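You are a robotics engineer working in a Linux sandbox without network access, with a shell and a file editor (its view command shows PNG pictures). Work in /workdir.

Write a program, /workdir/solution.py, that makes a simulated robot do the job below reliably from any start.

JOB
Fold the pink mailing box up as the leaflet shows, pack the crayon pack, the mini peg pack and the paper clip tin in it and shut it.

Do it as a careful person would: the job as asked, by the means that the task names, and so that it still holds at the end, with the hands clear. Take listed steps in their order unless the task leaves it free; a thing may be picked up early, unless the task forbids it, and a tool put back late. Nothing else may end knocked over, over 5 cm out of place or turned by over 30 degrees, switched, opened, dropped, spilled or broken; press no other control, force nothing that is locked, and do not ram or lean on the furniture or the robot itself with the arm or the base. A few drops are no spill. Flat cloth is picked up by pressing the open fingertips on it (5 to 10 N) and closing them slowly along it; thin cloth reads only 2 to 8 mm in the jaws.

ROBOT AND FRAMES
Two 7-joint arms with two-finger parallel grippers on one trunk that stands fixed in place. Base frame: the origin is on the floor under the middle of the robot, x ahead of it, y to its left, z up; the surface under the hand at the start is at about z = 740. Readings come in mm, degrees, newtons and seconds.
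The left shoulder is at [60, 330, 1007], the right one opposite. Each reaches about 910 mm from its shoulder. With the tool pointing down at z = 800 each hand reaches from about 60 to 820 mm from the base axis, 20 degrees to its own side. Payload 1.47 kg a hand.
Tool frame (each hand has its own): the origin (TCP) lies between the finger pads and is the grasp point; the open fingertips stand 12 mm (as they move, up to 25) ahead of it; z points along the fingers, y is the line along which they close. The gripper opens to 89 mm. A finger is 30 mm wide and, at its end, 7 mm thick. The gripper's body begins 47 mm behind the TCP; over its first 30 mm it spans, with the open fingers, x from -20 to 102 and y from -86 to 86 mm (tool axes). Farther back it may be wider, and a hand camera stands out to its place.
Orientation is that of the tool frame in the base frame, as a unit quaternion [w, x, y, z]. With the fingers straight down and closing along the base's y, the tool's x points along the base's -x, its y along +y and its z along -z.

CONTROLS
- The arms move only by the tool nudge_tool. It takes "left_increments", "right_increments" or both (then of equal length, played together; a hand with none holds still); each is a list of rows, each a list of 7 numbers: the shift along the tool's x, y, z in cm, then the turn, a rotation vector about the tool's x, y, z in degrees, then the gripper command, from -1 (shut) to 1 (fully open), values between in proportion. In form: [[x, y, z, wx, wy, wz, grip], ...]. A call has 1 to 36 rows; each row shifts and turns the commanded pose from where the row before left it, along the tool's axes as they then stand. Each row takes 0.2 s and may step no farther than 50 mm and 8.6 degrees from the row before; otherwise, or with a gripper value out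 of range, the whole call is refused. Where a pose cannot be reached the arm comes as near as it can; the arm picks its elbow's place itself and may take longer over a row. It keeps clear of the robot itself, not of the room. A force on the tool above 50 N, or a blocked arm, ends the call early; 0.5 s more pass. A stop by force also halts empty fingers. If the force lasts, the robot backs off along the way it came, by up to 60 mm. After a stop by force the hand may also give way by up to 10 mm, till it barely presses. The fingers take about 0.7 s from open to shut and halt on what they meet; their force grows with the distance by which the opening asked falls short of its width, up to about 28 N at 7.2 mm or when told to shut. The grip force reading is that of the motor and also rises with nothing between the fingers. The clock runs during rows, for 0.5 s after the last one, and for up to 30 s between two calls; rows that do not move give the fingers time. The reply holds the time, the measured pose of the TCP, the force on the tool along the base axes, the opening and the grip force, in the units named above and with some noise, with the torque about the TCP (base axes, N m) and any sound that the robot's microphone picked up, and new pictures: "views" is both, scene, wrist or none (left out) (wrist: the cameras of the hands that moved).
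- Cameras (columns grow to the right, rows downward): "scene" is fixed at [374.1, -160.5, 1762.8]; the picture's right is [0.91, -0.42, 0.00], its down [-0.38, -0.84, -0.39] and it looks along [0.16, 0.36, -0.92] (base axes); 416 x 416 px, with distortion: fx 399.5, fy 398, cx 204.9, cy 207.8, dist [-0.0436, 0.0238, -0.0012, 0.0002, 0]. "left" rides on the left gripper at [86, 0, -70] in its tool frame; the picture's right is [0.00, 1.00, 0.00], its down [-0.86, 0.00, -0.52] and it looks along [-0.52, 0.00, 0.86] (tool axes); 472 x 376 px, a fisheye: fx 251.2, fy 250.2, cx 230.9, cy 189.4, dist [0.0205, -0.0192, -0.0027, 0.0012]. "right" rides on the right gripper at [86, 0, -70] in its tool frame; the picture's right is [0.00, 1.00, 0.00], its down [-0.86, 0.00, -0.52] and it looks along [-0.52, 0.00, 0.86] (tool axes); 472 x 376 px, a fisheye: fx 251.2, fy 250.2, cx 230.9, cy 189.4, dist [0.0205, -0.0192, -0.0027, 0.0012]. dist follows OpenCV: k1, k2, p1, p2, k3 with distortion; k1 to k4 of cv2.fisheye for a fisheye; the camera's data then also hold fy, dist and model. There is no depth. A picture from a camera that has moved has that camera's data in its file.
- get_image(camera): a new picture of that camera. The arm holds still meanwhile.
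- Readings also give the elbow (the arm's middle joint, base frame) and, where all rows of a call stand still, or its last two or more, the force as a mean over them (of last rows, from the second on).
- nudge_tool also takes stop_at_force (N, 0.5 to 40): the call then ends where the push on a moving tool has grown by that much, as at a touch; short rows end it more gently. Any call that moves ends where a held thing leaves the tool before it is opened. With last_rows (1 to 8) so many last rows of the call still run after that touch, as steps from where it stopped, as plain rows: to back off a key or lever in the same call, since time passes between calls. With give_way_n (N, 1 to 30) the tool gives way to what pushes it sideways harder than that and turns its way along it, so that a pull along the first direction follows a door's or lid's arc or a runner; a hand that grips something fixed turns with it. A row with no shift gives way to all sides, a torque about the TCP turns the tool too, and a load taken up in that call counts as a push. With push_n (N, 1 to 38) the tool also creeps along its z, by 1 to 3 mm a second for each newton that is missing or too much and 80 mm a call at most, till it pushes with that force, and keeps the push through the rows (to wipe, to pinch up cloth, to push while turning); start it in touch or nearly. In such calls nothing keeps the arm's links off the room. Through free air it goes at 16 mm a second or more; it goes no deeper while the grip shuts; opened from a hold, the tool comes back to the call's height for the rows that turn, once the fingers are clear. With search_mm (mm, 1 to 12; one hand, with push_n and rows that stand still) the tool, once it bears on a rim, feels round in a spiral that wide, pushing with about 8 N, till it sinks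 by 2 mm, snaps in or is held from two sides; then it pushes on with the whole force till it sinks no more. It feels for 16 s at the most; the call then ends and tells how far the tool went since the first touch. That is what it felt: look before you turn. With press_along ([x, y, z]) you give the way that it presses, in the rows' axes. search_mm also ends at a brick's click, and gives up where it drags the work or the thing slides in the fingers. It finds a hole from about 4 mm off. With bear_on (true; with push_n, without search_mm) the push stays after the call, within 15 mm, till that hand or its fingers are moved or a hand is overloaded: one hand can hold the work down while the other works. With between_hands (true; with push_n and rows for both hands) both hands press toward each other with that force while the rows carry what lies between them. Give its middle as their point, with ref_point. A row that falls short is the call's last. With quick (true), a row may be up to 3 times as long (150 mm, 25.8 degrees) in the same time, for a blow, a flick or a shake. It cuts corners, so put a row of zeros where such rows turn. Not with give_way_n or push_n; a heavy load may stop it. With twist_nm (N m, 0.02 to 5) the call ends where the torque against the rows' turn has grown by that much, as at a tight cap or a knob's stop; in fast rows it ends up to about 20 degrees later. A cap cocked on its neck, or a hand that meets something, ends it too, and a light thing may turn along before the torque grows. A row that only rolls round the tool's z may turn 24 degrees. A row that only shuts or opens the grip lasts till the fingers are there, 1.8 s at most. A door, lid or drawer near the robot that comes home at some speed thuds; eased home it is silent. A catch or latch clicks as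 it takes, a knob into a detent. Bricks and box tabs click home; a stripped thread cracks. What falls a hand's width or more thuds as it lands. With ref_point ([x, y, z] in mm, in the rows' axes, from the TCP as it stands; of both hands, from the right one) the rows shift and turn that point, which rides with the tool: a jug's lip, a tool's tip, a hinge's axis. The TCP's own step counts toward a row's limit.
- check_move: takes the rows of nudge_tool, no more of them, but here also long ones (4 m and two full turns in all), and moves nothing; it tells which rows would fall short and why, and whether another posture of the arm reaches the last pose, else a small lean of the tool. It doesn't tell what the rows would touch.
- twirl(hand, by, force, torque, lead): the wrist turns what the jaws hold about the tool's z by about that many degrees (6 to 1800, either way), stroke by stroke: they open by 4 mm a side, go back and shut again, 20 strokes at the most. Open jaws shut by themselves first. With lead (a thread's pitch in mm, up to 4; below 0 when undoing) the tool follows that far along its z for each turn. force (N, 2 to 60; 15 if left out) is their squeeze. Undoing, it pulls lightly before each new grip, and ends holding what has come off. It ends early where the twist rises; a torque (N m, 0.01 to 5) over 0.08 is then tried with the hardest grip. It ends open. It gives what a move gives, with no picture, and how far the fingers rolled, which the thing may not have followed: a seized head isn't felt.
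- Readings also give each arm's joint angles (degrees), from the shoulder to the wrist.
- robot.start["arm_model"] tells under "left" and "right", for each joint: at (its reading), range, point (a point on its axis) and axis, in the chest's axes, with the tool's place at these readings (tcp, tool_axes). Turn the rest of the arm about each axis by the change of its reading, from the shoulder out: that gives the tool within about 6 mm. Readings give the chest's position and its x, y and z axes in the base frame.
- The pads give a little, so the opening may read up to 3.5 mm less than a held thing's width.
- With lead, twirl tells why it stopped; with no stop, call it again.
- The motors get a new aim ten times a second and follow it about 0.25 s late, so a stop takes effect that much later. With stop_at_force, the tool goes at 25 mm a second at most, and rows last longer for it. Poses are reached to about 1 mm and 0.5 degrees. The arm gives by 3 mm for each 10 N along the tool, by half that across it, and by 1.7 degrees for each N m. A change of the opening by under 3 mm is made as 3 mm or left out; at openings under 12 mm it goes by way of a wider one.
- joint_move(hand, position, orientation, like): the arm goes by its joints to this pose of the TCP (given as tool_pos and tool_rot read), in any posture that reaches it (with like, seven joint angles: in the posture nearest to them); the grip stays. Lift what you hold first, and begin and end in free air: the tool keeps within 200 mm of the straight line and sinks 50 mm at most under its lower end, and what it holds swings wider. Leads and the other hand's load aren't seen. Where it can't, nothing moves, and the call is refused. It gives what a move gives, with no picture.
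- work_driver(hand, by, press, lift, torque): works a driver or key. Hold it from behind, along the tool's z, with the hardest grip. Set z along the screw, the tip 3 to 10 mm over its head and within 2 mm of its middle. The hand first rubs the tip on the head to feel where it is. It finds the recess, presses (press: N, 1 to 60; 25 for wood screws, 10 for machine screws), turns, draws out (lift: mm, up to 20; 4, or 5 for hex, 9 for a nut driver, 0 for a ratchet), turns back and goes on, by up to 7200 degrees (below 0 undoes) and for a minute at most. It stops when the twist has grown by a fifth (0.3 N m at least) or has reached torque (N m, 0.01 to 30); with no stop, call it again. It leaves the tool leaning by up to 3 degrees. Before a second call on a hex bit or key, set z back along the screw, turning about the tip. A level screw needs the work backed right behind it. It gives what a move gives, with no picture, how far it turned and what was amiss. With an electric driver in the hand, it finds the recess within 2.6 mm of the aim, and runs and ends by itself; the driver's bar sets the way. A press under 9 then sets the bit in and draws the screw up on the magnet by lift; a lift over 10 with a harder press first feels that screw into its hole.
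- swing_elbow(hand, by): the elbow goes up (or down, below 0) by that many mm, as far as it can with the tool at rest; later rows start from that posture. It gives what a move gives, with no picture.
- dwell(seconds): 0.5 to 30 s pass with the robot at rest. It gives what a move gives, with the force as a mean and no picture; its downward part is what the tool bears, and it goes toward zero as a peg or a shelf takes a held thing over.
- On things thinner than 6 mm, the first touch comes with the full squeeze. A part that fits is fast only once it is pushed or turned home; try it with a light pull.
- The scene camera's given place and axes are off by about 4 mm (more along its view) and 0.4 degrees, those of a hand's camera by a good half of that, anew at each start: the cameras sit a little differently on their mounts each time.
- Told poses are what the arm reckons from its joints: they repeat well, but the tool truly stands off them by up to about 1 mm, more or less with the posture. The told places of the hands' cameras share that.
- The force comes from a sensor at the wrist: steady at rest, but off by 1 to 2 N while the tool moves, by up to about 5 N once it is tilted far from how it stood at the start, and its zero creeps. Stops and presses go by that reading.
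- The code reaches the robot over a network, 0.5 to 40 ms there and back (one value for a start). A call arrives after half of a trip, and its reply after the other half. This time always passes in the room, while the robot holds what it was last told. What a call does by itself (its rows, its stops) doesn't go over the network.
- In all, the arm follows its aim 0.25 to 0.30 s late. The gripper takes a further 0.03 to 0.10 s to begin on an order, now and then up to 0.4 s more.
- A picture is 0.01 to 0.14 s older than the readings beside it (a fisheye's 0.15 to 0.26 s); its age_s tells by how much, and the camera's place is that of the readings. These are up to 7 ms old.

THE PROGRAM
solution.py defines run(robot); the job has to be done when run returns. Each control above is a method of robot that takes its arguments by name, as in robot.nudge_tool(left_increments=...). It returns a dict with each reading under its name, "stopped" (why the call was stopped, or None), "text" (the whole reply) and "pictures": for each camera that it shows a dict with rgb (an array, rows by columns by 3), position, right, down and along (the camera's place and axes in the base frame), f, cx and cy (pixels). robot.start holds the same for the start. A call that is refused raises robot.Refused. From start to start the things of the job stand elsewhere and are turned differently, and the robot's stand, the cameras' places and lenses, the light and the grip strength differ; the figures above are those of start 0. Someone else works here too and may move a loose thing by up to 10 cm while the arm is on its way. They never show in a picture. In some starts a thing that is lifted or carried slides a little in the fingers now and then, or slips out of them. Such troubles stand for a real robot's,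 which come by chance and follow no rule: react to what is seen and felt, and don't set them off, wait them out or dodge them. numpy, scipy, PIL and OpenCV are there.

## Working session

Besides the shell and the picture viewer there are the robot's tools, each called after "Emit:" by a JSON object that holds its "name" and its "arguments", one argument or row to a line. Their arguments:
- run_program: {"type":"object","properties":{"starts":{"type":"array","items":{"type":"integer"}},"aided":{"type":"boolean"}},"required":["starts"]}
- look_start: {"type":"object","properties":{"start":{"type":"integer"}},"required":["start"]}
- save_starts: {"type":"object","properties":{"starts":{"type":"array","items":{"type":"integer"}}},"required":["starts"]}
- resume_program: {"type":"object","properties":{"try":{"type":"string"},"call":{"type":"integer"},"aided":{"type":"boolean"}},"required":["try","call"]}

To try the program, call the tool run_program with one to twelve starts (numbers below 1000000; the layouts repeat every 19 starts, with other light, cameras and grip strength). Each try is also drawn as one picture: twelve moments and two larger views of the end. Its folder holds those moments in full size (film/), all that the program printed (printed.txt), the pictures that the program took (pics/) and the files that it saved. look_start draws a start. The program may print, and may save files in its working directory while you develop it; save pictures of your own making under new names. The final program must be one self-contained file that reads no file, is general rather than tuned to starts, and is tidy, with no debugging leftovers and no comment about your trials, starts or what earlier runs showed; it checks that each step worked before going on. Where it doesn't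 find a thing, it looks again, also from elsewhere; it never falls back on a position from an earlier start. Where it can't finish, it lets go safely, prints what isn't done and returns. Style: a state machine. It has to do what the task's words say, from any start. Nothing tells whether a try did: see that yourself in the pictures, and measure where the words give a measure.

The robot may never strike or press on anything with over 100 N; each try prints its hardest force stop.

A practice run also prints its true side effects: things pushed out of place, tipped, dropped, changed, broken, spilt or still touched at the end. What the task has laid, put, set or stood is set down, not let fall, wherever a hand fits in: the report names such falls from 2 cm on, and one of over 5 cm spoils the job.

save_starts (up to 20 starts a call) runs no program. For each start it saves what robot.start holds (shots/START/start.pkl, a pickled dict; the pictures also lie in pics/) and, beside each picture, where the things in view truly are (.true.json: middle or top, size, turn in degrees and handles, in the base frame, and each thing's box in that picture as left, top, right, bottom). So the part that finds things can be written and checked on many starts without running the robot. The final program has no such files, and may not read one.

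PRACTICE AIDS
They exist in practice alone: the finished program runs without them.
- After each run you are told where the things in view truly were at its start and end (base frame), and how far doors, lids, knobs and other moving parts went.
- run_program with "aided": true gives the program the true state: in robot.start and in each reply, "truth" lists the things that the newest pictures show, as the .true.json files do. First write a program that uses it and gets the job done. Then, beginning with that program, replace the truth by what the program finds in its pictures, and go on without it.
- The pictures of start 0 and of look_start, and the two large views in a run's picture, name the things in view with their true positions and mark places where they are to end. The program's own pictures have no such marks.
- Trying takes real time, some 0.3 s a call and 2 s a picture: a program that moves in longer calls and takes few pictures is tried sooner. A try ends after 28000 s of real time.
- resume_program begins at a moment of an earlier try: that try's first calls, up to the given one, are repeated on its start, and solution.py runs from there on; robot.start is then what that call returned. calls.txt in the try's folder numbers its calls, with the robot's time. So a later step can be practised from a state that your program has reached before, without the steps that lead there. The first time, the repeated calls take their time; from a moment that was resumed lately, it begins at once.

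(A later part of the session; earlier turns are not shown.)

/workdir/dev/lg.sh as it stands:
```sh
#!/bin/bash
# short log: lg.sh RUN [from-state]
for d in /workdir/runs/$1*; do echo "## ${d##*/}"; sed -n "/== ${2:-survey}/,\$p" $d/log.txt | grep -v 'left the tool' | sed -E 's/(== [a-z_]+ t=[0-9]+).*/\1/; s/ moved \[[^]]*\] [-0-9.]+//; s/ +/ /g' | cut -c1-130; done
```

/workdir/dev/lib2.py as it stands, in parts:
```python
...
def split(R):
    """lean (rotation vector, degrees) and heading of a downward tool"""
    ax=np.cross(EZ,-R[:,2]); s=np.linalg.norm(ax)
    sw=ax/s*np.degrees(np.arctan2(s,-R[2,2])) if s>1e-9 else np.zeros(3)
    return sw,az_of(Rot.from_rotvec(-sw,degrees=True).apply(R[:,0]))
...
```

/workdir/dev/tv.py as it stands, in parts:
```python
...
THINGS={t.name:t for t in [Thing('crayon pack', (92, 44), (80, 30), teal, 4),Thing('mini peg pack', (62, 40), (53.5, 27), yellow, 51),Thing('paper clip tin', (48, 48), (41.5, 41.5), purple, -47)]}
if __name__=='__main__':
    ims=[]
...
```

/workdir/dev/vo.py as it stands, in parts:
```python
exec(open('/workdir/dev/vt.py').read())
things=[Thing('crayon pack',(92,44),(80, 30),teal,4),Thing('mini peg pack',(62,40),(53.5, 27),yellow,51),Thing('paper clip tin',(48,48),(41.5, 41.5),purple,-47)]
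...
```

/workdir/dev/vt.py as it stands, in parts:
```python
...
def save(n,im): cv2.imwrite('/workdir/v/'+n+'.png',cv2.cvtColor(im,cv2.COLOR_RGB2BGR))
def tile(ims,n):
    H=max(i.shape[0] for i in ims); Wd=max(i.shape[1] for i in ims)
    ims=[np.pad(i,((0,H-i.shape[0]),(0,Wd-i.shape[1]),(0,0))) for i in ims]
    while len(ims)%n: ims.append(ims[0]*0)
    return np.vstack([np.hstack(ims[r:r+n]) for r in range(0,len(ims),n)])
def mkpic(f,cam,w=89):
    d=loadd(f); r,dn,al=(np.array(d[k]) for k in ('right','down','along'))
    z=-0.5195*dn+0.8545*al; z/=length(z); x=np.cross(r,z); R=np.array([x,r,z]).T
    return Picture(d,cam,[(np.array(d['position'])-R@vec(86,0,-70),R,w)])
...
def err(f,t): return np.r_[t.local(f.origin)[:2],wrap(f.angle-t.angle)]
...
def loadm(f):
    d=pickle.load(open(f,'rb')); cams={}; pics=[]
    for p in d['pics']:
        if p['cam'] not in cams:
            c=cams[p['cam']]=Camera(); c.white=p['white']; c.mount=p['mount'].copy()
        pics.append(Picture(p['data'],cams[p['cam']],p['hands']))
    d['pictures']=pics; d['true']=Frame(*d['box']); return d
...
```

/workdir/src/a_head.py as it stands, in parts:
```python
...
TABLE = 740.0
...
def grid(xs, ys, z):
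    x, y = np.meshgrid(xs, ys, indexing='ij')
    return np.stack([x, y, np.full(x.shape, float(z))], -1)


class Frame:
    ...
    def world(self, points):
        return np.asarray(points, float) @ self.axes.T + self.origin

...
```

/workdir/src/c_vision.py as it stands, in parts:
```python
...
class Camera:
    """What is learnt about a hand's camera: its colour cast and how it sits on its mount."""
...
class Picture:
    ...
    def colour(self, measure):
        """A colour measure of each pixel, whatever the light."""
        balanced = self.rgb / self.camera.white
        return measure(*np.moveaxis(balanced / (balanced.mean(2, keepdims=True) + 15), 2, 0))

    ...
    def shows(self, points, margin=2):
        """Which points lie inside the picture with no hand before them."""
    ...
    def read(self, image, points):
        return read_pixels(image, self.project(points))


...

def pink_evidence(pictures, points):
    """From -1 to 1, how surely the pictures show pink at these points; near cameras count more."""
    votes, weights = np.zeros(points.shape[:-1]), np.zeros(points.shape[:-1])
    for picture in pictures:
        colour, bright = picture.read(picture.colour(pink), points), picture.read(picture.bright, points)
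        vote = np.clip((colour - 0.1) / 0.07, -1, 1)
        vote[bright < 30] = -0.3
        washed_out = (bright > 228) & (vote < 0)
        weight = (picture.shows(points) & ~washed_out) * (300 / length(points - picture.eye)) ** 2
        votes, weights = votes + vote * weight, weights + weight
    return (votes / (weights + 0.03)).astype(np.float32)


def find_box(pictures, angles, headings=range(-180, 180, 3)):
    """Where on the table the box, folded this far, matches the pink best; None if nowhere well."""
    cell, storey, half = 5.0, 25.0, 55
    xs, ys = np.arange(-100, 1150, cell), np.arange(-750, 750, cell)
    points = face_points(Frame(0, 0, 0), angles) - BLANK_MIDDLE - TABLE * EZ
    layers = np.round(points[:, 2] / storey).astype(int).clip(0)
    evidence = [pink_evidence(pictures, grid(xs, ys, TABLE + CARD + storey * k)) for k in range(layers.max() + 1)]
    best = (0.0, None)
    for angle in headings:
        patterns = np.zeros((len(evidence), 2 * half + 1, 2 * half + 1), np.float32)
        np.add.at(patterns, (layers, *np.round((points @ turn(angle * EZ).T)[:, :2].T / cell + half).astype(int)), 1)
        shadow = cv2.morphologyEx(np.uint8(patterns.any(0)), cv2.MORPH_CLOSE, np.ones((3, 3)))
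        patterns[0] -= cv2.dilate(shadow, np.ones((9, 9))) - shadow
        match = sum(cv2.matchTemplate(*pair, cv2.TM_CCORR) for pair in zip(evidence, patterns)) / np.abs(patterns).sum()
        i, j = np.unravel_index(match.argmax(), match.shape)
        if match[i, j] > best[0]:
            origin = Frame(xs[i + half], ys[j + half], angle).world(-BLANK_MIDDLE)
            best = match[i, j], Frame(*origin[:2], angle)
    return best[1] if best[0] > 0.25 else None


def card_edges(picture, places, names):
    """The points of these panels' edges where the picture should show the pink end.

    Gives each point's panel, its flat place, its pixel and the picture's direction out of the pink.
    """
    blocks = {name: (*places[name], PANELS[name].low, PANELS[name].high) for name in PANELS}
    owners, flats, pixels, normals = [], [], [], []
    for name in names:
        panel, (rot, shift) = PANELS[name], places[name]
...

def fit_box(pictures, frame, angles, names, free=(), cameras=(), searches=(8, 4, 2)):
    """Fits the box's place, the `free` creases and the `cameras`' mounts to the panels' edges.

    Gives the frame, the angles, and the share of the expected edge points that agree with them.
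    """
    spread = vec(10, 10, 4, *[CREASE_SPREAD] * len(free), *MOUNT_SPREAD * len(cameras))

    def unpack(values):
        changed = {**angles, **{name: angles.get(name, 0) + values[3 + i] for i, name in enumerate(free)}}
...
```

Emit:
{"name": "run_program", "arguments": {
  "starts": [0,3,8,10],
  "aided": true
}}

```text
start 0: the program ran to its end; ended at 1165 s after 588 calls; force stops 0; side effects: none; picture: runs/064_start0/film.png
truly, at the start (base frame, mm): pink mailing box middle [472.0, 255.0, 741.0], turned 63.0 degrees; crayon pack middle [613.0, -31.0, 748.0], turned -136.0 degrees; pink mailing box inside top [471.0, 256.0, 743.0], turned 63.0 degrees; mini peg pack middle [613.0, 440.0, 748.0], turned -38.0 degrees; paper clip tin middle [534.0, -144.0, 748.0], turned -92.0 degrees; pink mailing box right back ear middle [441.0, 398.0, 741.0], turned to 0.0 degrees (shut 90.0, open 0.0); pink mailing box right side middle [523.0, 356.0, 741.0], turned to -0.0 degrees (shut 90.0, open 0.0); pink mailing box right lid wing middle [353.0, 429.0, 741.0], turned to 0.0 degrees (shut 90.0, open 0.0); pink mailing box back wall middle [389.0, 297.0, 741.0], turned to -0.0 degrees (shut 90.0, open 0.0); pink mailing box lid middle [310.0, 337.0, 741.0], turned to -0.0 degrees (shut 90.0, open 0.0); pink mailing box right front ear middle [606.0, 314.0, 741.0], turned to -0.0 degrees (shut 90.0, open 0.0); pink mailing box lid flap middle [236.0, 374.0, 741.0], turned to 0.0 degrees (shut 90.0, open 0.0); pink mailing box front wall middle [556.0, 213.0, 741.0], turned to -0.0 degrees (shut 90.0, open 0.0); pink mailing box left back ear middle [339.0, 196.0, 741.0], turned to 0.0 degrees (shut 90.0, open 0.0); pink mailing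 box left lid wing middle [262.0, 247.0, 741.0], turned to 0.0 degrees (shut 90.0, open 0.0); pink mailing box wall top middle [582.0, 200.0, 741.0], turned to -0.0 degrees (shut 90.0, open 0.0)
truly, at the end (base frame, mm): pink mailing box middle [479.0, -52.0, 741.0], turned -1.0 degrees; pink mailing box inside top [479.0, -51.0, 743.0], turned -1.0 degrees; pink mailing box lid middle [479.0, -45.0, 792.0], turned to 94.5 degrees (shut 90.0, open 0.0); pink mailing box right lid wing middle [560.0, -49.0, 772.0], turned to 93.4 degrees (shut 90.0, open 0.0); pink mailing box wall top middle [478.0, -116.0, 795.0], turned to 80.3 degrees (shut 90.0, open 0.0); pink mailing box right side middle [566.0, -54.0, 768.0], turned to 89.7 degrees (shut 90.0, open 0.0); pink mailing box right front ear middle [535.0, -117.0, 768.0], turned to 89.6 degrees (shut 90.0, open 0.0); pink mailing box inner wall middle [478.0, -113.0, 769.0], turned to 100.0 degrees (shut 90.0, open 0.0); pink mailing box lid flap middle [478.0, -108.0, 768.0], turned to 83.9 degrees (shut 90.0, open 0.0); pink mailing box front wall middle [478.0, -119.0, 768.0], turned to 89.6 degrees (shut 90.0, open 0.0); pink mailing box right back ear middle [538.0, 10.0, 768.0], turned to 89.5 degrees (shut 90.0, open 0.0); pink mailing box back wall middle [480.0, 15.0, 768.0], turned to 87.8 degrees (shut 90.0, open 0.0); pink mailing box left side middle [392.0, -50.0, 768.0], turned to 89.7 degrees (shut 90.0, open 0.0); box leaflet middle [884.0, 110.0, 873.0], turned -87.0 degrees
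truly, parts that move: pink mailing box right back ear turns from 90 (shut) to 0 (open) degrees: 0 at the start, -3.2 to 158.3 on the way, 89.5 at the end; pink mailing box right side turns from 90 (shut) to 0 (open) degrees: -0 at the start, -0 to 136.1 on the way, 89.7 at the end; pink mailing box right lid wing turns from 90 (shut) to 0 (open) degrees: 0 at the start, 0 to 160.9 on the way, 93.4 at the end; pink mailing box back wall turns from 90 (shut) to 0 (open) degrees: -0 at the start, -1.3 to 90.5 on the way, 87.8 at the end; pink mailing box lid turns from 90 (shut) to 0 (open) degrees: -0 at the start, -0.4 to 94.6 on the way, 94.5 at the end; pink mailing box right front ear turns from 90 (shut) to 0 (open) degrees: -0 at the start, -3.2 to 144.8 on the way, 89.6 at the end; pink mailing box lid flap turns from 90 (shut) to 0 (open) degrees: 0 at the start, 0 to 107.2 on the way, 83.9 at the end; pink mailing box front wall turns from 90 (shut) to 0 (open) degrees: -0 at the start, -0.1 to 91.2 on the way, 89.6 at the end
Could not shut the lid: the lid stands at 64 degrees.
Could not shut the lid: the lid stands at 60 degrees.
Could not shut the lid: the lid stands at 56 degrees.
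Could not shut the lid: the lid stands at 64 degrees.
Could not shut the lid: the lid stands at 56 degrees.
Not done: shut the lid, take the hands away.
588 END press_lid t=1164 S+=90 S-=90 FE+=90 FE-=90 BE+=90 BE-=90 W+=93 W-=92 F=84 L=94 BW=88 FW=90 WT=80 IW=100

start 3: the program ran to its end; ended at 785 s after 375 calls; force stops 0; side effects: none; picture: runs/064_start3/film.png
truly, at the start (base frame, mm): pink mailing box middle [575.0, -143.0, 741.0], turned 92.0 degrees; crayon pack middle [505.0, -380.0, 748.0], turned -167.0 degrees; pink mailing box inside top [573.0, -143.0, 743.0], turned 92.0 degrees; mini peg pack middle [512.0, 80.0, 748.0], turned 168.0 degrees; paper clip tin middle [637.0, -360.0, 748.0], turned 62.0 degrees; pink mailing box left lid wing middle [394.0, -251.0, 741.0], turned to 0.0 degrees (shut 90.0, open 0.0); pink mailing box left back ear middle [486.0, -259.0, 741.0], turned to 0.0 degrees (shut 90.0, open 0.0); pink mailing box right lid wing middle [387.0, -48.0, 741.0], turned to 0.0 degrees (shut 90.0, open 0.0); pink mailing box right back ear middle [478.0, -33.0, 741.0], turned to 0.0 degrees (shut 90.0, open 0.0); pink mailing box left side middle [579.0, -256.0, 741.0], turned to -0.0 degrees (shut 90.0, open 0.0); pink mailing box lid middle [394.0, -149.0, 741.0], turned to -0.0 degrees (shut 90.0, open 0.0); pink mailing box back wall middle [482.0, -146.0, 741.0], turned to -0.0 degrees (shut 90.0, open 0.0); pink mailing box lid flap middle [310.0, -152.0, 741.0], turned to 0.0 degrees (shut 90.0, open 0.0); pink mailing box right side middle [571.0, -29.0, 741.0], turned to -0.0 degrees (shut 90.0, open 0.0); pink mailing box left front ear middle [671.0, -252.0, 741.0], turned to -0.0 degrees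 (shut 90.0, open 0.0); pink mailing box right front ear middle [663.0, -26.0, 741.0], turned to -0.0 degrees (shut 90.0, open 0.0)
truly, at the end (base frame, mm): pink mailing box middle [482.0, -54.0, 741.0], turned 1.0 degrees; pink mailing box wall top middle [483.0, -118.0, 795.0], turned to 78.4 degrees (shut 90.0, open 0.0); pink mailing box front wall middle [483.0, -121.0, 768.0], turned to 89.6 degrees (shut 90.0, open 0.0); pink mailing box inner wall middle [483.0, -114.0, 770.0], turned to 100.7 degrees (shut 90.0, open 0.0); pink mailing box lid flap middle [483.0, -109.0, 770.0], turned to 86.5 degrees (shut 90.0, open 0.0); pink mailing box right front ear middle [540.0, -117.0, 768.0], turned to 89.6 degrees (shut 90.0, open 0.0); pink mailing box lid middle [482.0, -47.0, 793.0], turned to 93.3 degrees (shut 90.0, open 0.0); pink mailing box left side middle [396.0, -56.0, 768.0], turned to 90.8 degrees (shut 90.0, open 0.0); pink mailing box left lid wing middle [401.0, -51.0, 774.0], turned to 93.2 degrees (shut 90.0, open 0.0); pink mailing box right lid wing middle [563.0, -49.0, 774.0], turned to 93.5 degrees (shut 90.0, open 0.0); pink mailing box right side middle [569.0, -53.0, 768.0], turned to 89.4 degrees (shut 90.0, open 0.0); pink mailing box back wall middle [481.0, 13.0, 768.0], turned to 87.7 degrees (shut 90.0, open 0.0); pink mailing box right back ear middle [538.0, 10.0, 768.0], turned to 89.7 degrees (shut 90.0, open 0.0)
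truly, parts that move: pink mailing box left lid wing turns from 90 (shut) to 0 (open) degrees: 0 at the start, 0 to 159.5 on the way, 93.2 at the end; pink mailing box left back ear turns from 90 (shut) to 0 (open) degrees: 0 at the start, -3.3 to 157.7 on the way, 89.5 at the end; pink mailing box right lid wing turns from 90 (shut) to 0 (open) degrees: 0 at the start, 0 to 160.8 on the way, 93.5 at the end; pink mailing box right back ear turns from 90 (shut) to 0 (open) degrees: 0 at the start, -1.5 to 155.8 on the way, 89.7 at the end; pink mailing box left side turns from 90 (shut) to 0 (open) degrees: -0 at the start, -0 to 136.2 on the way, 90.8 at the end; pink mailing box lid turns from 90 (shut) to 0 (open) degrees: -0 at the start, -0.4 to 93.3 on the way, 93.3 at the end; pink mailing box back wall turns from 90 (shut) to 0 (open) degrees: -0 at the start, -1.5 to 90.5 on the way, 87.7 at the end; pink mailing box lid flap turns from 90 (shut) to 0 (open) degrees: 0 at the start, 0 to 111 on the way, 86.5 at the end
The box is folded, packed and shut.
375 END finish t=785 S+=89 S-=91 FE+=90 FE-=90 BE+=90 BE-=90 W+=94 W-=93 F=86 L=93 BW=88 FW=90 WT=78 IW=101

start 8: the program ran to its end; ended at 1170 s after 519 calls; force stops 0; side effects: none; picture: runs/064_start8/film.png
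truly, at the start (base frame, mm): pink mailing box middle [583.0, -61.0, 741.0], turned 114.0 degrees; crayon pack middle [815.0, -297.0, 748.0], turned 144.0 degrees; pink mailing box inside top [582.0, -61.0, 743.0], turned 114.0 degrees; mini peg pack middle [651.0, 208.0, 748.0], turned -75.0 degrees; paper clip tin middle [710.0, -253.0, 748.0], turned 119.0 degrees; pink mailing box right back ear middle [453.0, 4.0, 741.0], turned to 0.0 degrees (shut 90.0, open 0.0); pink mailing box right side middle [537.0, 43.0, 741.0], turned to -0.0 degrees (shut 90.0, open 0.0); pink mailing box right front ear middle [621.0, 81.0, 741.0], turned to -0.0 degrees (shut 90.0, open 0.0); pink mailing box right lid wing middle [374.0, -44.0, 741.0], turned to 0.0 degrees (shut 90.0, open 0.0); pink mailing box back wall middle [498.0, -99.0, 741.0], turned to -0.0 degrees (shut 90.0, open 0.0); pink mailing box lid middle [418.0, -135.0, 741.0], turned to -0.0 degrees (shut 90.0, open 0.0); pink mailing box front wall middle [668.0, -22.0, 741.0], turned to -0.0 degrees (shut 90.0, open 0.0); pink mailing box wall top middle [696.0, -10.0, 741.0], turned to -0.0 degrees (shut 90.0, open 0.0); pink mailing box inner wall middle [723.0, 2.0, 741.0], turned to -0.0 degrees (shut 90.0, open 0.0); pink mailing box lid flap middle [342.0, -169.0, 741.0], turned to 0.0 degrees (shut 90.0, open 0.0)
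truly, at the end (base frame, mm): pink mailing box middle [510.0, -43.0, 741.0], turned 1.0 degrees; crayon pack middle [515.0, -38.0, 751.0], turned 91.0 degrees; pink mailing box inside top [510.0, -41.0, 743.0], turned 1.0 degrees; mini peg pack middle [615.0, -53.0, 760.0], turned 94.0 degrees; paper clip tin middle [710.0, -253.0, 748.0], turned 119.0 degrees; pink mailing box wall top middle [511.0, -106.0, 795.0], turned to 78.7 degrees (shut 90.0, open 0.0); pink mailing box right lid wing middle [589.0, 110.0, 825.0], turned to 94.7 degrees (shut 90.0, open 0.0); pink mailing box right back ear middle [567.0, 22.0, 769.0], turned to 88.9 degrees (shut 90.0, open 0.0); pink mailing box lid middle [508.0, 118.0, 807.0], turned to 0.2 degrees (shut 90.0, open 0.0); pink mailing box left lid wing middle [427.0, 108.0, 825.0], turned to 91.8 degrees (shut 90.0, open 0.0); pink mailing box left back ear middle [453.0, 20.0, 768.0], turned to 89.8 degrees (shut 90.0, open 0.0); pink mailing box back wall middle [509.0, 46.0, 757.0], turned to 35.0 degrees (shut 90.0, open 0.0); pink mailing box inner wall middle [511.0, -103.0, 770.0], turned to 100.4 degrees (shut 90.0, open 0.0); pink mailing box lid flap middle [508.0, 171.0, 865.0], turned to 46.1 degrees (shut 90.0, open 0.0); pink mailing box right side middle [597.0, -42.0, 768.0], turned to 88.7 degrees (shut 90.0, open 0.0); pink mailing box left side middle [424.0, -44.0, 768.0], turned to 90.9 degrees (shut 90.0, open 0.0)
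truly, parts that move: pink mailing box right back ear turns from 90 (shut) to 0 (open) degrees: 0 at the start, -6.8 to 157.4 on the way, 88.9 at the end; pink mailing box right side turns from 90 (shut) to 0 (open) degrees: -0 at the start, -0 to 137.9 on the way, 88.7 at the end; pink mailing box right front ear turns from 90 (shut) to 0 (open) degrees: -0 at the start, -6.8 to 148.8 on the way, 89.6 at the end; pink mailing box right lid wing turns from 90 (shut) to 0 (open) degrees: 0 at the start, 0 to 161 on the way, 94.7 at the end; pink mailing box back wall turns from 90 (shut) to 0 (open) degrees: -0 at the start, -1.4 to 35.3 on the way, 35 at the end; pink mailing box lid turns from 90 (shut) to 0 (open) degrees: -0 at the start, -0.4 to 9.7 on the way, 0.2 at the end; pink mailing box front wall turns from 90 (shut) to 0 (open) degrees: -0 at the start, -0.1 to 90.7 on the way, 89.6 at the end; pink mailing box wall top turns from 90 (shut) to 0 (open) degrees: -0 at the start, -0 to 80.6 on the way, 78.7 at the end
Could not bring the blank within reach: the box or a thing to pack is not to be seen.
Could not pack the things: the mini peg pack is not in the fingers.
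Could not pack the things: stopped in row 26 (left hand): the held thing left the tool; the commanded pose is now the measured one.
Could not pack the things: the box or a thing to pack is not to be seen.
Could not pack the things: the box or a thing to pack is not to be seen.
Could not pack the things: the box or a thing to pack is not to be seen.
Not done: pack the things, shut the lid, take the hands away.
519 END recover t=1170 S+=89 S-=91 FE+=90 FE-=90 BE+=89 BE-=90 W+=95 W-=92 F=46 BW=35 FW=90 WT=79 IW=100

start 10: the program ran to its end; ended at 1150 s after 563 calls; force stops 0; side effects: none; picture: runs/064_start10/film.png
truly, at the start (base frame, mm): pink mailing box middle [453.0, -26.0, 741.0], turned -148.0 degrees; crayon pack middle [502.0, -369.0, 748.0], turned 1.0 degrees; pink mailing box inside top [454.0, -27.0, 743.0], turned -148.0 degrees; mini peg pack middle [571.0, 352.0, 748.0], turned 95.0 degrees; paper clip tin middle [641.0, -339.0, 748.0], turned 34.0 degrees; pink mailing box left front ear middle [501.0, 112.0, 741.0], turned to -0.0 degrees (shut 90.0, open 0.0); pink mailing box right lid wing middle [464.0, -236.0, 741.0], turned to 0.0 degrees (shut 90.0, open 0.0); pink mailing box wall top middle [388.0, 79.0, 741.0], turned to -0.0 degrees (shut 90.0, open 0.0); pink mailing box front wall middle [404.0, 53.0, 741.0], turned to -0.0 degrees (shut 90.0, open 0.0); pink mailing box inner wall middle [373.0, 104.0, 741.0], turned to -0.0 degrees (shut 90.0, open 0.0); pink mailing box lid flap middle [593.0, -251.0, 741.0], turned to 0.0 degrees (shut 90.0, open 0.0); pink mailing box left side middle [549.0, 34.0, 741.0], turned to -0.0 degrees (shut 90.0, open 0.0); pink mailing box lid middle [549.0,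 -180.0, 741.0], turned to -0.0 degrees (shut 90.0, open 0.0); pink mailing box right back ear middle [406.0, -164.0, 741.0], turned to 0.0 degrees (shut 90.0, open 0.0); pink mailing box right front ear middle [308.0, -7.0, 741.0], turned to -0.0 degrees (shut 90.0, open 0.0); pink mailing box back wall middle [502.0, -105.0, 741.0], turned to -0.0 degrees (shut 90.0, open 0.0)
truly, at the end (base frame, mm): pink mailing box middle [460.0, -50.0, 741.0], turned 0.0 degrees; pink mailing box lid middle [460.0, -43.0, 792.0], turned to 94.6 degrees (shut 90.0, open 0.0); pink mailing box right lid wing middle [541.0, -46.0, 772.0], turned to 91.7 degrees (shut 90.0, open 0.0); pink mailing box wall top middle [459.0, -114.0, 795.0], turned to 79.9 degrees (shut 90.0, open 0.0); pink mailing box right side middle [546.0, -51.0, 768.0], turned to 90.4 degrees (shut 90.0, open 0.0); pink mailing box right front ear middle [516.0, -114.0, 768.0], turned to 89.6 degrees (shut 90.0, open 0.0); pink mailing box inner wall middle [459.0, -110.0, 770.0], turned to 100.2 degrees (shut 90.0, open 0.0); pink mailing box lid flap middle [460.0, -106.0, 767.0], turned to 84.1 degrees (shut 90.0, open 0.0); pink mailing box front wall middle [459.0, -117.0, 768.0], turned to 89.6 degrees (shut 90.0, open 0.0); pink mailing box right back ear middle [517.0, 13.0, 768.0], turned to 89.5 degrees (shut 90.0, open 0.0); pink mailing box back wall middle [460.0, 17.0, 768.0], turned to 87.8 degrees (shut 90.0, open 0.0); pink mailing box left side middle [373.0, -50.0, 768.0], turned to 89.7 degrees (shut 90.0, open 0.0); box leaflet middle [779.0, 76.0, 873.0], turned -74.0 degrees
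truly, parts that move: pink mailing box left front ear turns from 90 (shut) to 0 (open) degrees: -0 at the start, -2.8 to 147.1 on the way, 89.6 at the end; pink mailing box right lid wing turns from 90 (shut) to 0 (open) degrees: 0 at the start, 0 to 157.9 on the way, 91.7 at the end; pink mailing box wall top turns from 90 (shut) to 0 (open) degrees: -0 at the start, -0 to 81.6 on the way, 79.9 at the end; pink mailing box front wall turns from 90 (shut) to 0 (open) degrees: -0 at the start, -0.1 to 90.9 on the way, 89.6 at the end; pink mailing box inner wall turns from 90 (shut) to 0 (open) degrees: -0 at the start, -0 to 139.4 on the way, 100.2 at the end; pink mailing box lid flap turns from 90 (shut) to 0 (open) degrees: 0 at the start, 0 to 109.4 on the way, 84.1 at the end; pink mailing box left side turns from 90 (shut) to 0 (open) degrees: -0 at the start, -0 to 135.9 on the way, 89.7 at the end; pink mailing box lid turns from 90 (shut) to 0 (open) degrees: -0 at the start, -0.5 to 94.6 on the way, 94.6 at the end
Could not shut the lid: the lid stands at 67 degrees.
Could not shut the lid: the lid stands at 67 degrees.
Could not shut the lid: the lid stands at 66 degrees.
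Could not shut the lid: the lid stands at 66 degrees.
Could not shut the lid: the lid stands at 67 degrees.
Not done: shut the lid, take the hands away.
563 END press_lid t=1150 S+=90 S-=90 FE+=90 FE-=90 BE+=90 BE-=90 W+=92 W-=93 F=84 L=95 BW=88 FW=90 WT=80 IW=100
```

```bash
cd /workdir && dev/lg.sh 064_start8 | grep -v ' m[0-9]* err' | cut -c1-140; dev/lg.sh 064_start0 lower_lid | head -24; grep -c 'left the tool' runs/064_start*/log.txt
```

```text
## 064_start8
0 == survey t=0
12 == calibrate t=14
26 == fold_first_side t=63
57 == drag_blank t=125
60 look mini p miss 3 score 0.53 err [0. 0.] 1 in box [170.4 216.1 8. ] tilt 0
65 held mini p off [-0.3 -1. ] drop 2 contrast 0.40 err [0. 0.] -1 tilt 0
70 look mini p miss 1 score 0.55 err [0. 0.] -1 in box [227.4 225.2 8. ] tilt 0
70 == drag_blank t=153
113 TROUBLE drag_blank the box or a thing to pack is not to be seen
113 == recover t=229
131 == drag_blank t=254
131 == fold_sides t=254
155 == fold_front_ears t=321
157 l [-45.7 13.1 37.8] off 22 F [-0.2 -0.1 -0.1] w 0.0 
157 [11, 30, 21, 116, 11, 26, 109] reach 202 
178 == fold_back_ears t=370
201 == raise_front t=422
232 == roll_front t=481
247 r [66.1 37.8 49.3] off 7 F [ 5.3 -3.6 14. ] w 16.7 
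248 r [67.6 37.8 47.6] off 6 F [ 5.7 -0.9 9.5] w 13.1 
248 == lock_front t=511
255 r [66.9 39.1 43.5] off 9 F [ 4.8 -1. 6.7] w 9.7 
256 heard: click, click
264 == fold_wings t=540
315 r [-133.2 -6.9 35.5] off 25 F [-0.3 -0.3 0. ] w 0.0 
315 [47, 35, -7, 104, 34, 32, 103] reach 160 
319 == raise_back t=649
345 == pack t=696
347 look crayon miss 8 score 0.50 err [1. 0.5] 0 in box [259. 300.5 8. ] tilt 0
353 look crayon miss 8 score 0.50 err [1.7 0.6] 0 in box [321.7 216.5 8. ] tilt 0
355 look crayon miss 1 score 0.54 err [ 1.7 -0.4] 0 in box [321.7 216.5 8. ] tilt 0
360 held crayon off [-1. 0.] drop -2 contrast 0.44 err [-0.7 -1.8] 2 tilt 0
365 look crayon miss 3 score 0.47 err [0.3 0.2] 1 in box [-4.8 4.8 11. ] tilt 0
365 == pack t=740
368 look mini p miss 5 score 0.52 err [ 0.5 -0.5] -1 in box [-279.8 193.2 8. ] tilt 0
371 TROUBLE pack the mini peg pack is not in the fingers
371 == recover t=752
382 == pack t=769
386 look mini p miss 5 score 0.58 err [-1. -0.5] 1 in box [-199.9 240.1 8. ] tilt 0
390 == recover t=802
433 TROUBLE recover the box or a thing to pack is not to be seen
433 == recover t=919
475 TROUBLE recover the box or a thing to pack is not to be seen
475 == recover t=1040
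517 TROUBLE recover the box or a thing to pack is not to be seen
519 END recover t=1170 S+=89 S-=91 FE+=90 FE-=90 BE+=89 BE-=90 W+=95 W-=92 F=46 BW=35 FW=90 WT=79 IW=100
## 064_start0
357 == lower_lid t=726
361 m28 err [-0.3 0.1 0.9] BE+ 96/92 F 40/45 
367 m29 err [1.7 1.4 0.1] BE+ 96/92 F 39/45 
371 == tuck_flap t=755
377 m30 err [0.8 2.4 0.5] BE+ 96/92 
384 == press_lid t=775
394 m31 err [-0.1 -0.8 0.4] W+ 89/94 L 64/93 
394 TROUBLE press_lid the lid stands at 64 degrees
394 == recover t=800
404 m32 err [-1. -0. -0.2] W+ 89/94 F 59/87 L 85/93 BW 91/88 
404 == lower_lid t=813
409 m33 err [ 0.9 -0.2 1.2] W+ 89/94 F 59/87 L 86/93 
415 m34 err [2.3 0.8 0.2] W+ 89/94 F 59/87 L 84/93 
419 == tuck_flap t=848
425 m35 err [-0.1 0.8 -0.2] W+ 89/94 F 59/87 L 62/93 
432 == press_lid t=868
442 m36 err [ 0.2 -1.2 0.3] W+ 89/94 L 60/94 
442 TROUBLE press_lid the lid stands at 60 degrees
442 == recover t=893
452 m37 err [-0.5 0.1 -0.4] W+ 89/94 F 54/85 L 85/94 BW 91/88 
452 == lower_lid t=906
457 m38 err [ 0.6 -0.1 1. ] W+ 89/94 F 54/85 
463 m39 err [1.7 0.9 0.2] W+ 89/94 F 55/85 
runs/064_start0/log.txt:1
runs/064_start10/log.txt:1
runs/064_start3/log.txt:1
runs/064_start8/log.txt:3
```

View /workdir/runs/064_start8/film.png

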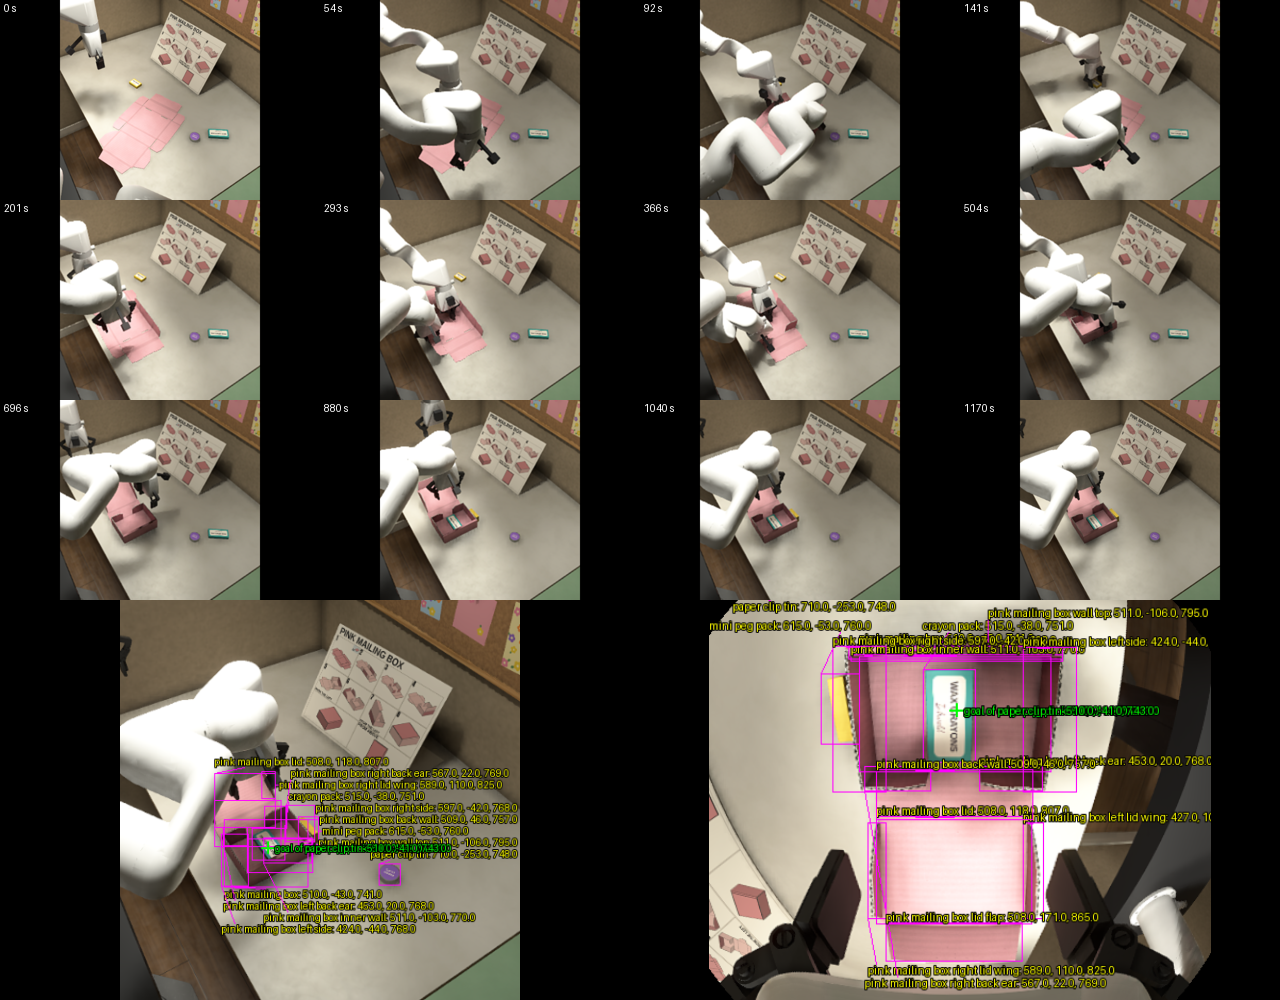

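```bash
cd /workdir && sed -n '/^70 == drag/,/^131 == fold_sides/p' runs/064_start8/log.txt | cut -c1-170; python3 dev/ve.py '064_*/m*.pkl'
```

```text
70 == drag_blank t=153 S+=80
73  m06 err [-0.8 -0.2  0.3] moved [ 0.2 -0.9] -0.2 
113 TROUBLE drag_blank the box or a thing to pack is not to be seen
113 == recover t=229 S+=81
131  m07 err [-0.6 -0.3  0.2] moved [0.4 3.7] -0.4 
131 == drag_blank t=254 S+=81
131 == fold_sides t=254 S+=81
survey           n=4 mean [ 1.  -0.2  0.2] sd [0.6 2.5 0.4] max [1.6 3.9 0.8] t 0.3
calibrate        n=4 mean [-0.   0.2 -0.1] sd [0.7 0.2 0.1] max [1.1 0.5 0.2] t 0.5
fold_first_side  n=12 mean [0.1 0.2 0.1] sd [1.  0.8 0.4] max [1.5 1.6 1. ] t 0.3
drag_blank       n=7 mean [-0.4  0.3  0.1] sd [0.8 0.5 0.2] max [1.9 1.2 0.4] t 0.1
fold_sides       n=8 mean [-0.9  0.2  0.1] sd [0.3 0.6 0.2] max [1.3 1.3 0.4] t 0.4
fold_front_ears  n=12 mean [-0.7  0.3  0.1] sd [1.  0.8 0.3] max [2.3 1.7 0.7] t 0.3
fold_back_ears   n=12 mean [-1.   0.4  0.1] sd [0.4 0.9 0.3] max [1.7 2.7 0.8] t 0.4
raise_front      n=12 mean [-0.  -0.1  0.4] sd [0.5 0.6 0.3] max [0.8 1.1 0.8] t 0.4
lock_front       n=4 mean [-0.1  0.4  0.2] sd [0.3 0.4 0.3] max [0.6 0.8 0.6] t 0.7
fold_wings       n=16 mean [-0.4  0.5  0.3] sd [0.5 1.5 0.5] max [1.7 3.3 1.7] t 0.4
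raise_back       n=16 mean [0.  1.  0.1] sd [0.9 0.6 0.3] max [1.9 2.3 0.9] t 0.5
lower_lid        n=22 mean [0.9 0.7 0.3] sd [1.  0.7 0.5] max [2.6 2.  1.2] t 0.3
tuck_flap        n=11 mean [ 0.6  1.  -0.1] sd [0.3 0.5 0.4] max [1.3 2.4 0.7] t 0.3
press_lid        n=11 mean [-0.2 -0.2  0.2] sd [0.4 0.5 0.3] max [1.  1.2 0.8] t 0.8
recover          n=13 mean [-1.5  0.5  0.1] sd [1.  0.6 0.3] max [3.1 1.4 0.6] t 0.9
```

```bash
cd /workdir && cat > dev/fb.py <<'EOF'
exec(open('/workdir/dev/vt.py').read())
src=open('/workdir/src/c_vision.py').read(); i=src.index('def find_box'); j=src.index('def card_edges')
exec(src[i:j].replace('return best[1] if best[0] > 0.25 else None','return best'))
if __name__=='__main__':
  for f in sorted(sum([glob.glob('/workdir/runs/'+p+'/m*.pkl') for p in sys.argv[1].split(',')],[])):
    d=loadm(f)
    if d['args'][0]!=((14,7,3),) and d['args'][1].get('searches')!=(14,7,3): continue
    ps=d['pictures']; out=[]
    for n in range(2,len(ps)+1,2):
        s,fr=find_box(ps[:n],d['before'][1]); s2,_=find_box(ps[:n],d['before'][1],d['true'].angle+np.arange(90,271,3)); out.append('%.2f(flip %.2f) %s'%(s,s2,err(fr,d['true'])))
    print(f[14:],d['state'],*out,flush=True)
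EOF
python3 dev/fb.py '064_start8,064_start3' ; python3 - <<'EOF'
exec(open('/workdir/dev/vt.py').read())
d=loadm('/workdir/runs/064_start8/m07.pkl'); ps=d['pictures']
ev=pink_evidence(ps[:2],grid(np.arange(200,900,2.),np.arange(-400,400,2.),TABLE+3))
save('a',tile([np.asarray(p.data['rgb']) for p in ps[:4]]+[np.repeat((ev[::-1,::-1]*127+128).astype(np.uint8)[...,None],3,2)],3)); print([p.camera.white for p in ps[:2]])
EOF
```

```text
064_start3/m01.pkl survey 0.62(flip 0.54) [ 0.1 -4.5  1. ] 0.90(flip 0.81) [0.3 0.5 1. ]
064_start3/m07.pkl drag_blank 0.61(flip 0.56) [-4.7 -0.1 -0. ]
064_start8/m01.pkl survey 0.13(flip 0.10) [ 46.2  18.7 -63.3] 0.38(flip 0.31) [ 1.  -2.6 -0.3]
064_start8/m07.pkl recover 0.19(flip 0.16) [-0.5 -1.6 -2.6] 0.34(flip 0.30) [-0.4 -3.7  0.4]
064_start8/m28.pkl recover 0.61(flip 0.50) [ 2.2 -0.4 -0.6]
064_start8/m29.pkl recover 0.57(flip 0.49) [-7.8 -0.3 -0.6]
064_start8/m30.pkl recover 0.58(flip 0.48) [-2.8 -0.3 -0.6]
064_start8/m31.pkl recover 0.59(flip 0.48) [-2.8 -0.3 -0.6]
[array([1.1, 1. , 0.9], dtype=float32), array([1.1, 1. , 0.9], dtype=float32)]
```

View /workdir/v/a.png

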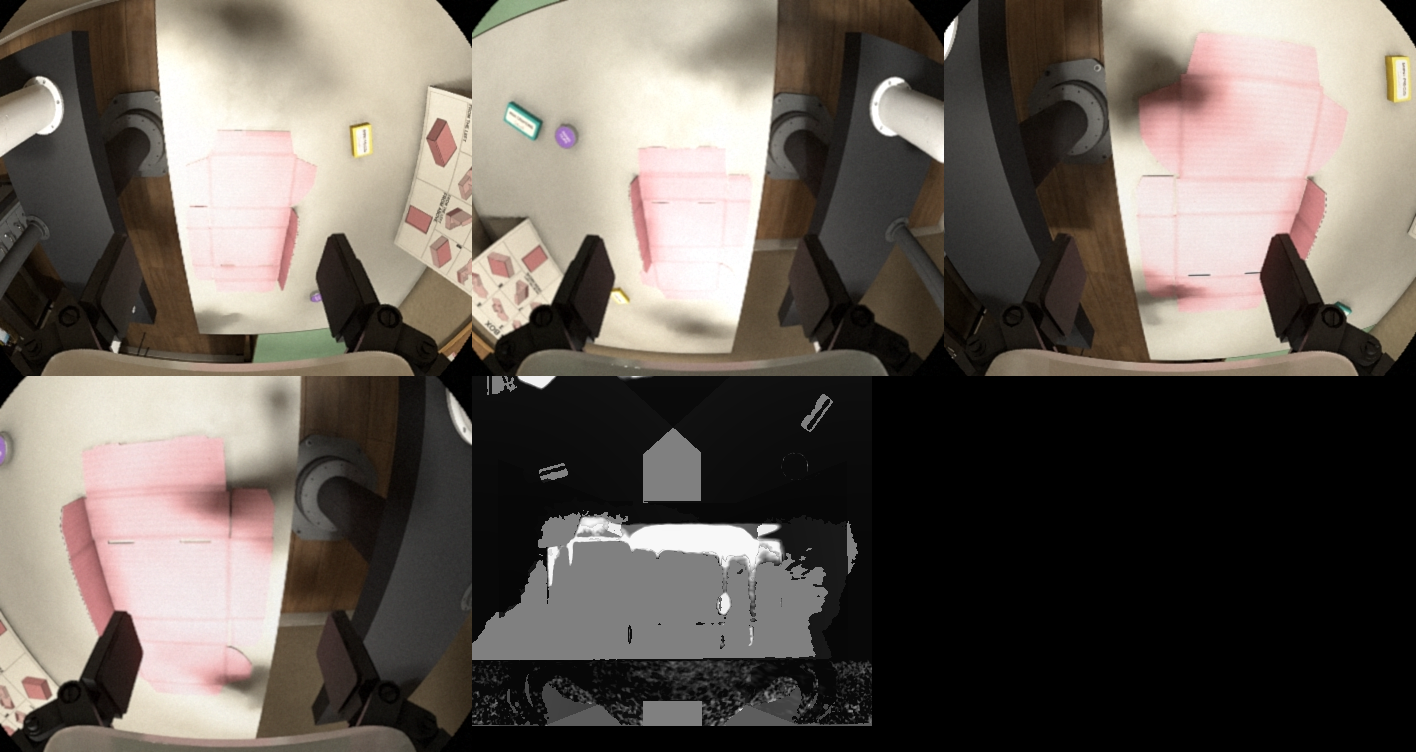

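```bash
cd /workdir && python3 - <<'EOF'
exec(open('/workdir/dev/vt.py').read())
np.set_printoptions(precision=2)
o=[]
for k in range(19):
    for c in ('left','right'):
        cam=Camera(); p=mkpic(f'/workdir/shots/{k}/pics/000_{c}.png',cam); w=cam.white; o.append(w[0]+w[2]-2*w[1])
print(np.array(o))
d=loadm('/workdir/runs/064_start8/m07.pkl')
for p in d['pictures']:
    for name,pts in (('blank',grid(np.arange(-230,170,5.),np.arange(-75,75,5.),3)),('table',grid(np.arange(-230,170,5.),np.arange(-165,-145,5.),0))):
        P=d['true'].world(pts); s=p.shows(P); r=p.read(p.rgb[...,0].copy(),P); c=p.read(p.card,P); k=p.read(p.colour(pink),P)
        for lo,hi in ((0,230),(230,245),(245,300)):
            m=s&(r>lo)&(r<=hi)
            if m.sum()>10: print(name,lo,m.sum(),'card',np.percentile(c[m],[5,50,95]),'pink',np.percentile(k[m],[5,50,95]))
EOF
```

```text
[-0.04 -0.06 -0.03 -0.05 -0.04 -0.1  -0.05 -0.07 -0.04 -0.   -0.01  0.01 -0.02 -0.02 -0.02 -0.03 -0.05 -0.07 -0.02 -0.01  0.02  0.   -0.03 -0.06 -0.03 -0.02 -0.04 -0.04 -0.04 -0.04 -0.02 -0.02 -0.03
 -0.07 -0.01 -0.   -0.02 -0.01]
blank 230 61 card [0.1  0.16 0.23] pink [0.13 0.22 0.28]
blank 245 2338 card [0.02 0.06 0.15] pink [-0.32 -0.13  0.2 ]
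table 0 175 card [-0.04  0.    0.03] pink [-0.09  0.03  0.07]
table 230 25 card [-0.04 -0.03 -0.01] pink [-0.31 -0.15 -0.1 ]
table 245 120 card [-0.05 -0.02  0.  ] pink [-0.4  -0.32 -0.14]
blank 230 13 card [0.08 0.11 0.16] pink [-0.03  0.08  0.21]
blank 245 2384 card [0.   0.04 0.15] pink [-0.38 -0.22  0.2 ]
table 0 138 card [-0.02 -0.    0.03] pink [-0.16  0.03  0.07]
table 230 21 card [-0.01 -0.    0.01] pink [-0.25 -0.21 -0.18]
table 245 161 card [-0.05 -0.01  0.  ] pink [-0.38 -0.35 -0.21]
blank 0 170 card [0.05 0.29 0.34] pink [-0.17  0.34  0.38]
blank 230 1597 card [0.04 0.09 0.23] pink [-0.24 -0.02  0.27]
blank 245 378 card [0.05 0.11 0.18] pink [-0.21  0.03  0.23]
table 0 239 card [-0.07 -0.02  0.03] pink [-0.04  0.01  0.06]
table 230 69 card [-0.06 -0.03 -0.02] pink [-0.35 -0.27 -0.02]
table 245 12 card [-0.04 -0.03 -0.02] pink [-0.31 -0.24 -0.13]
blank 0 138 card [0.13 0.3  0.34] pink [0.17 0.34 0.4 ]
blank 230 1814 card [0.05 0.11 0.24] pink [-0.22  0.03  0.28]
blank 245 195 card [0.05 0.1  0.17] pink [-0.2  -0.    0.22]
table 0 243 card [-0.06 -0.03  0.02] pink [-0.11  0.    0.05]
table 230 77 card [-0.04 -0.02 -0.01] pink [-0.31 -0.25 -0.03]
```

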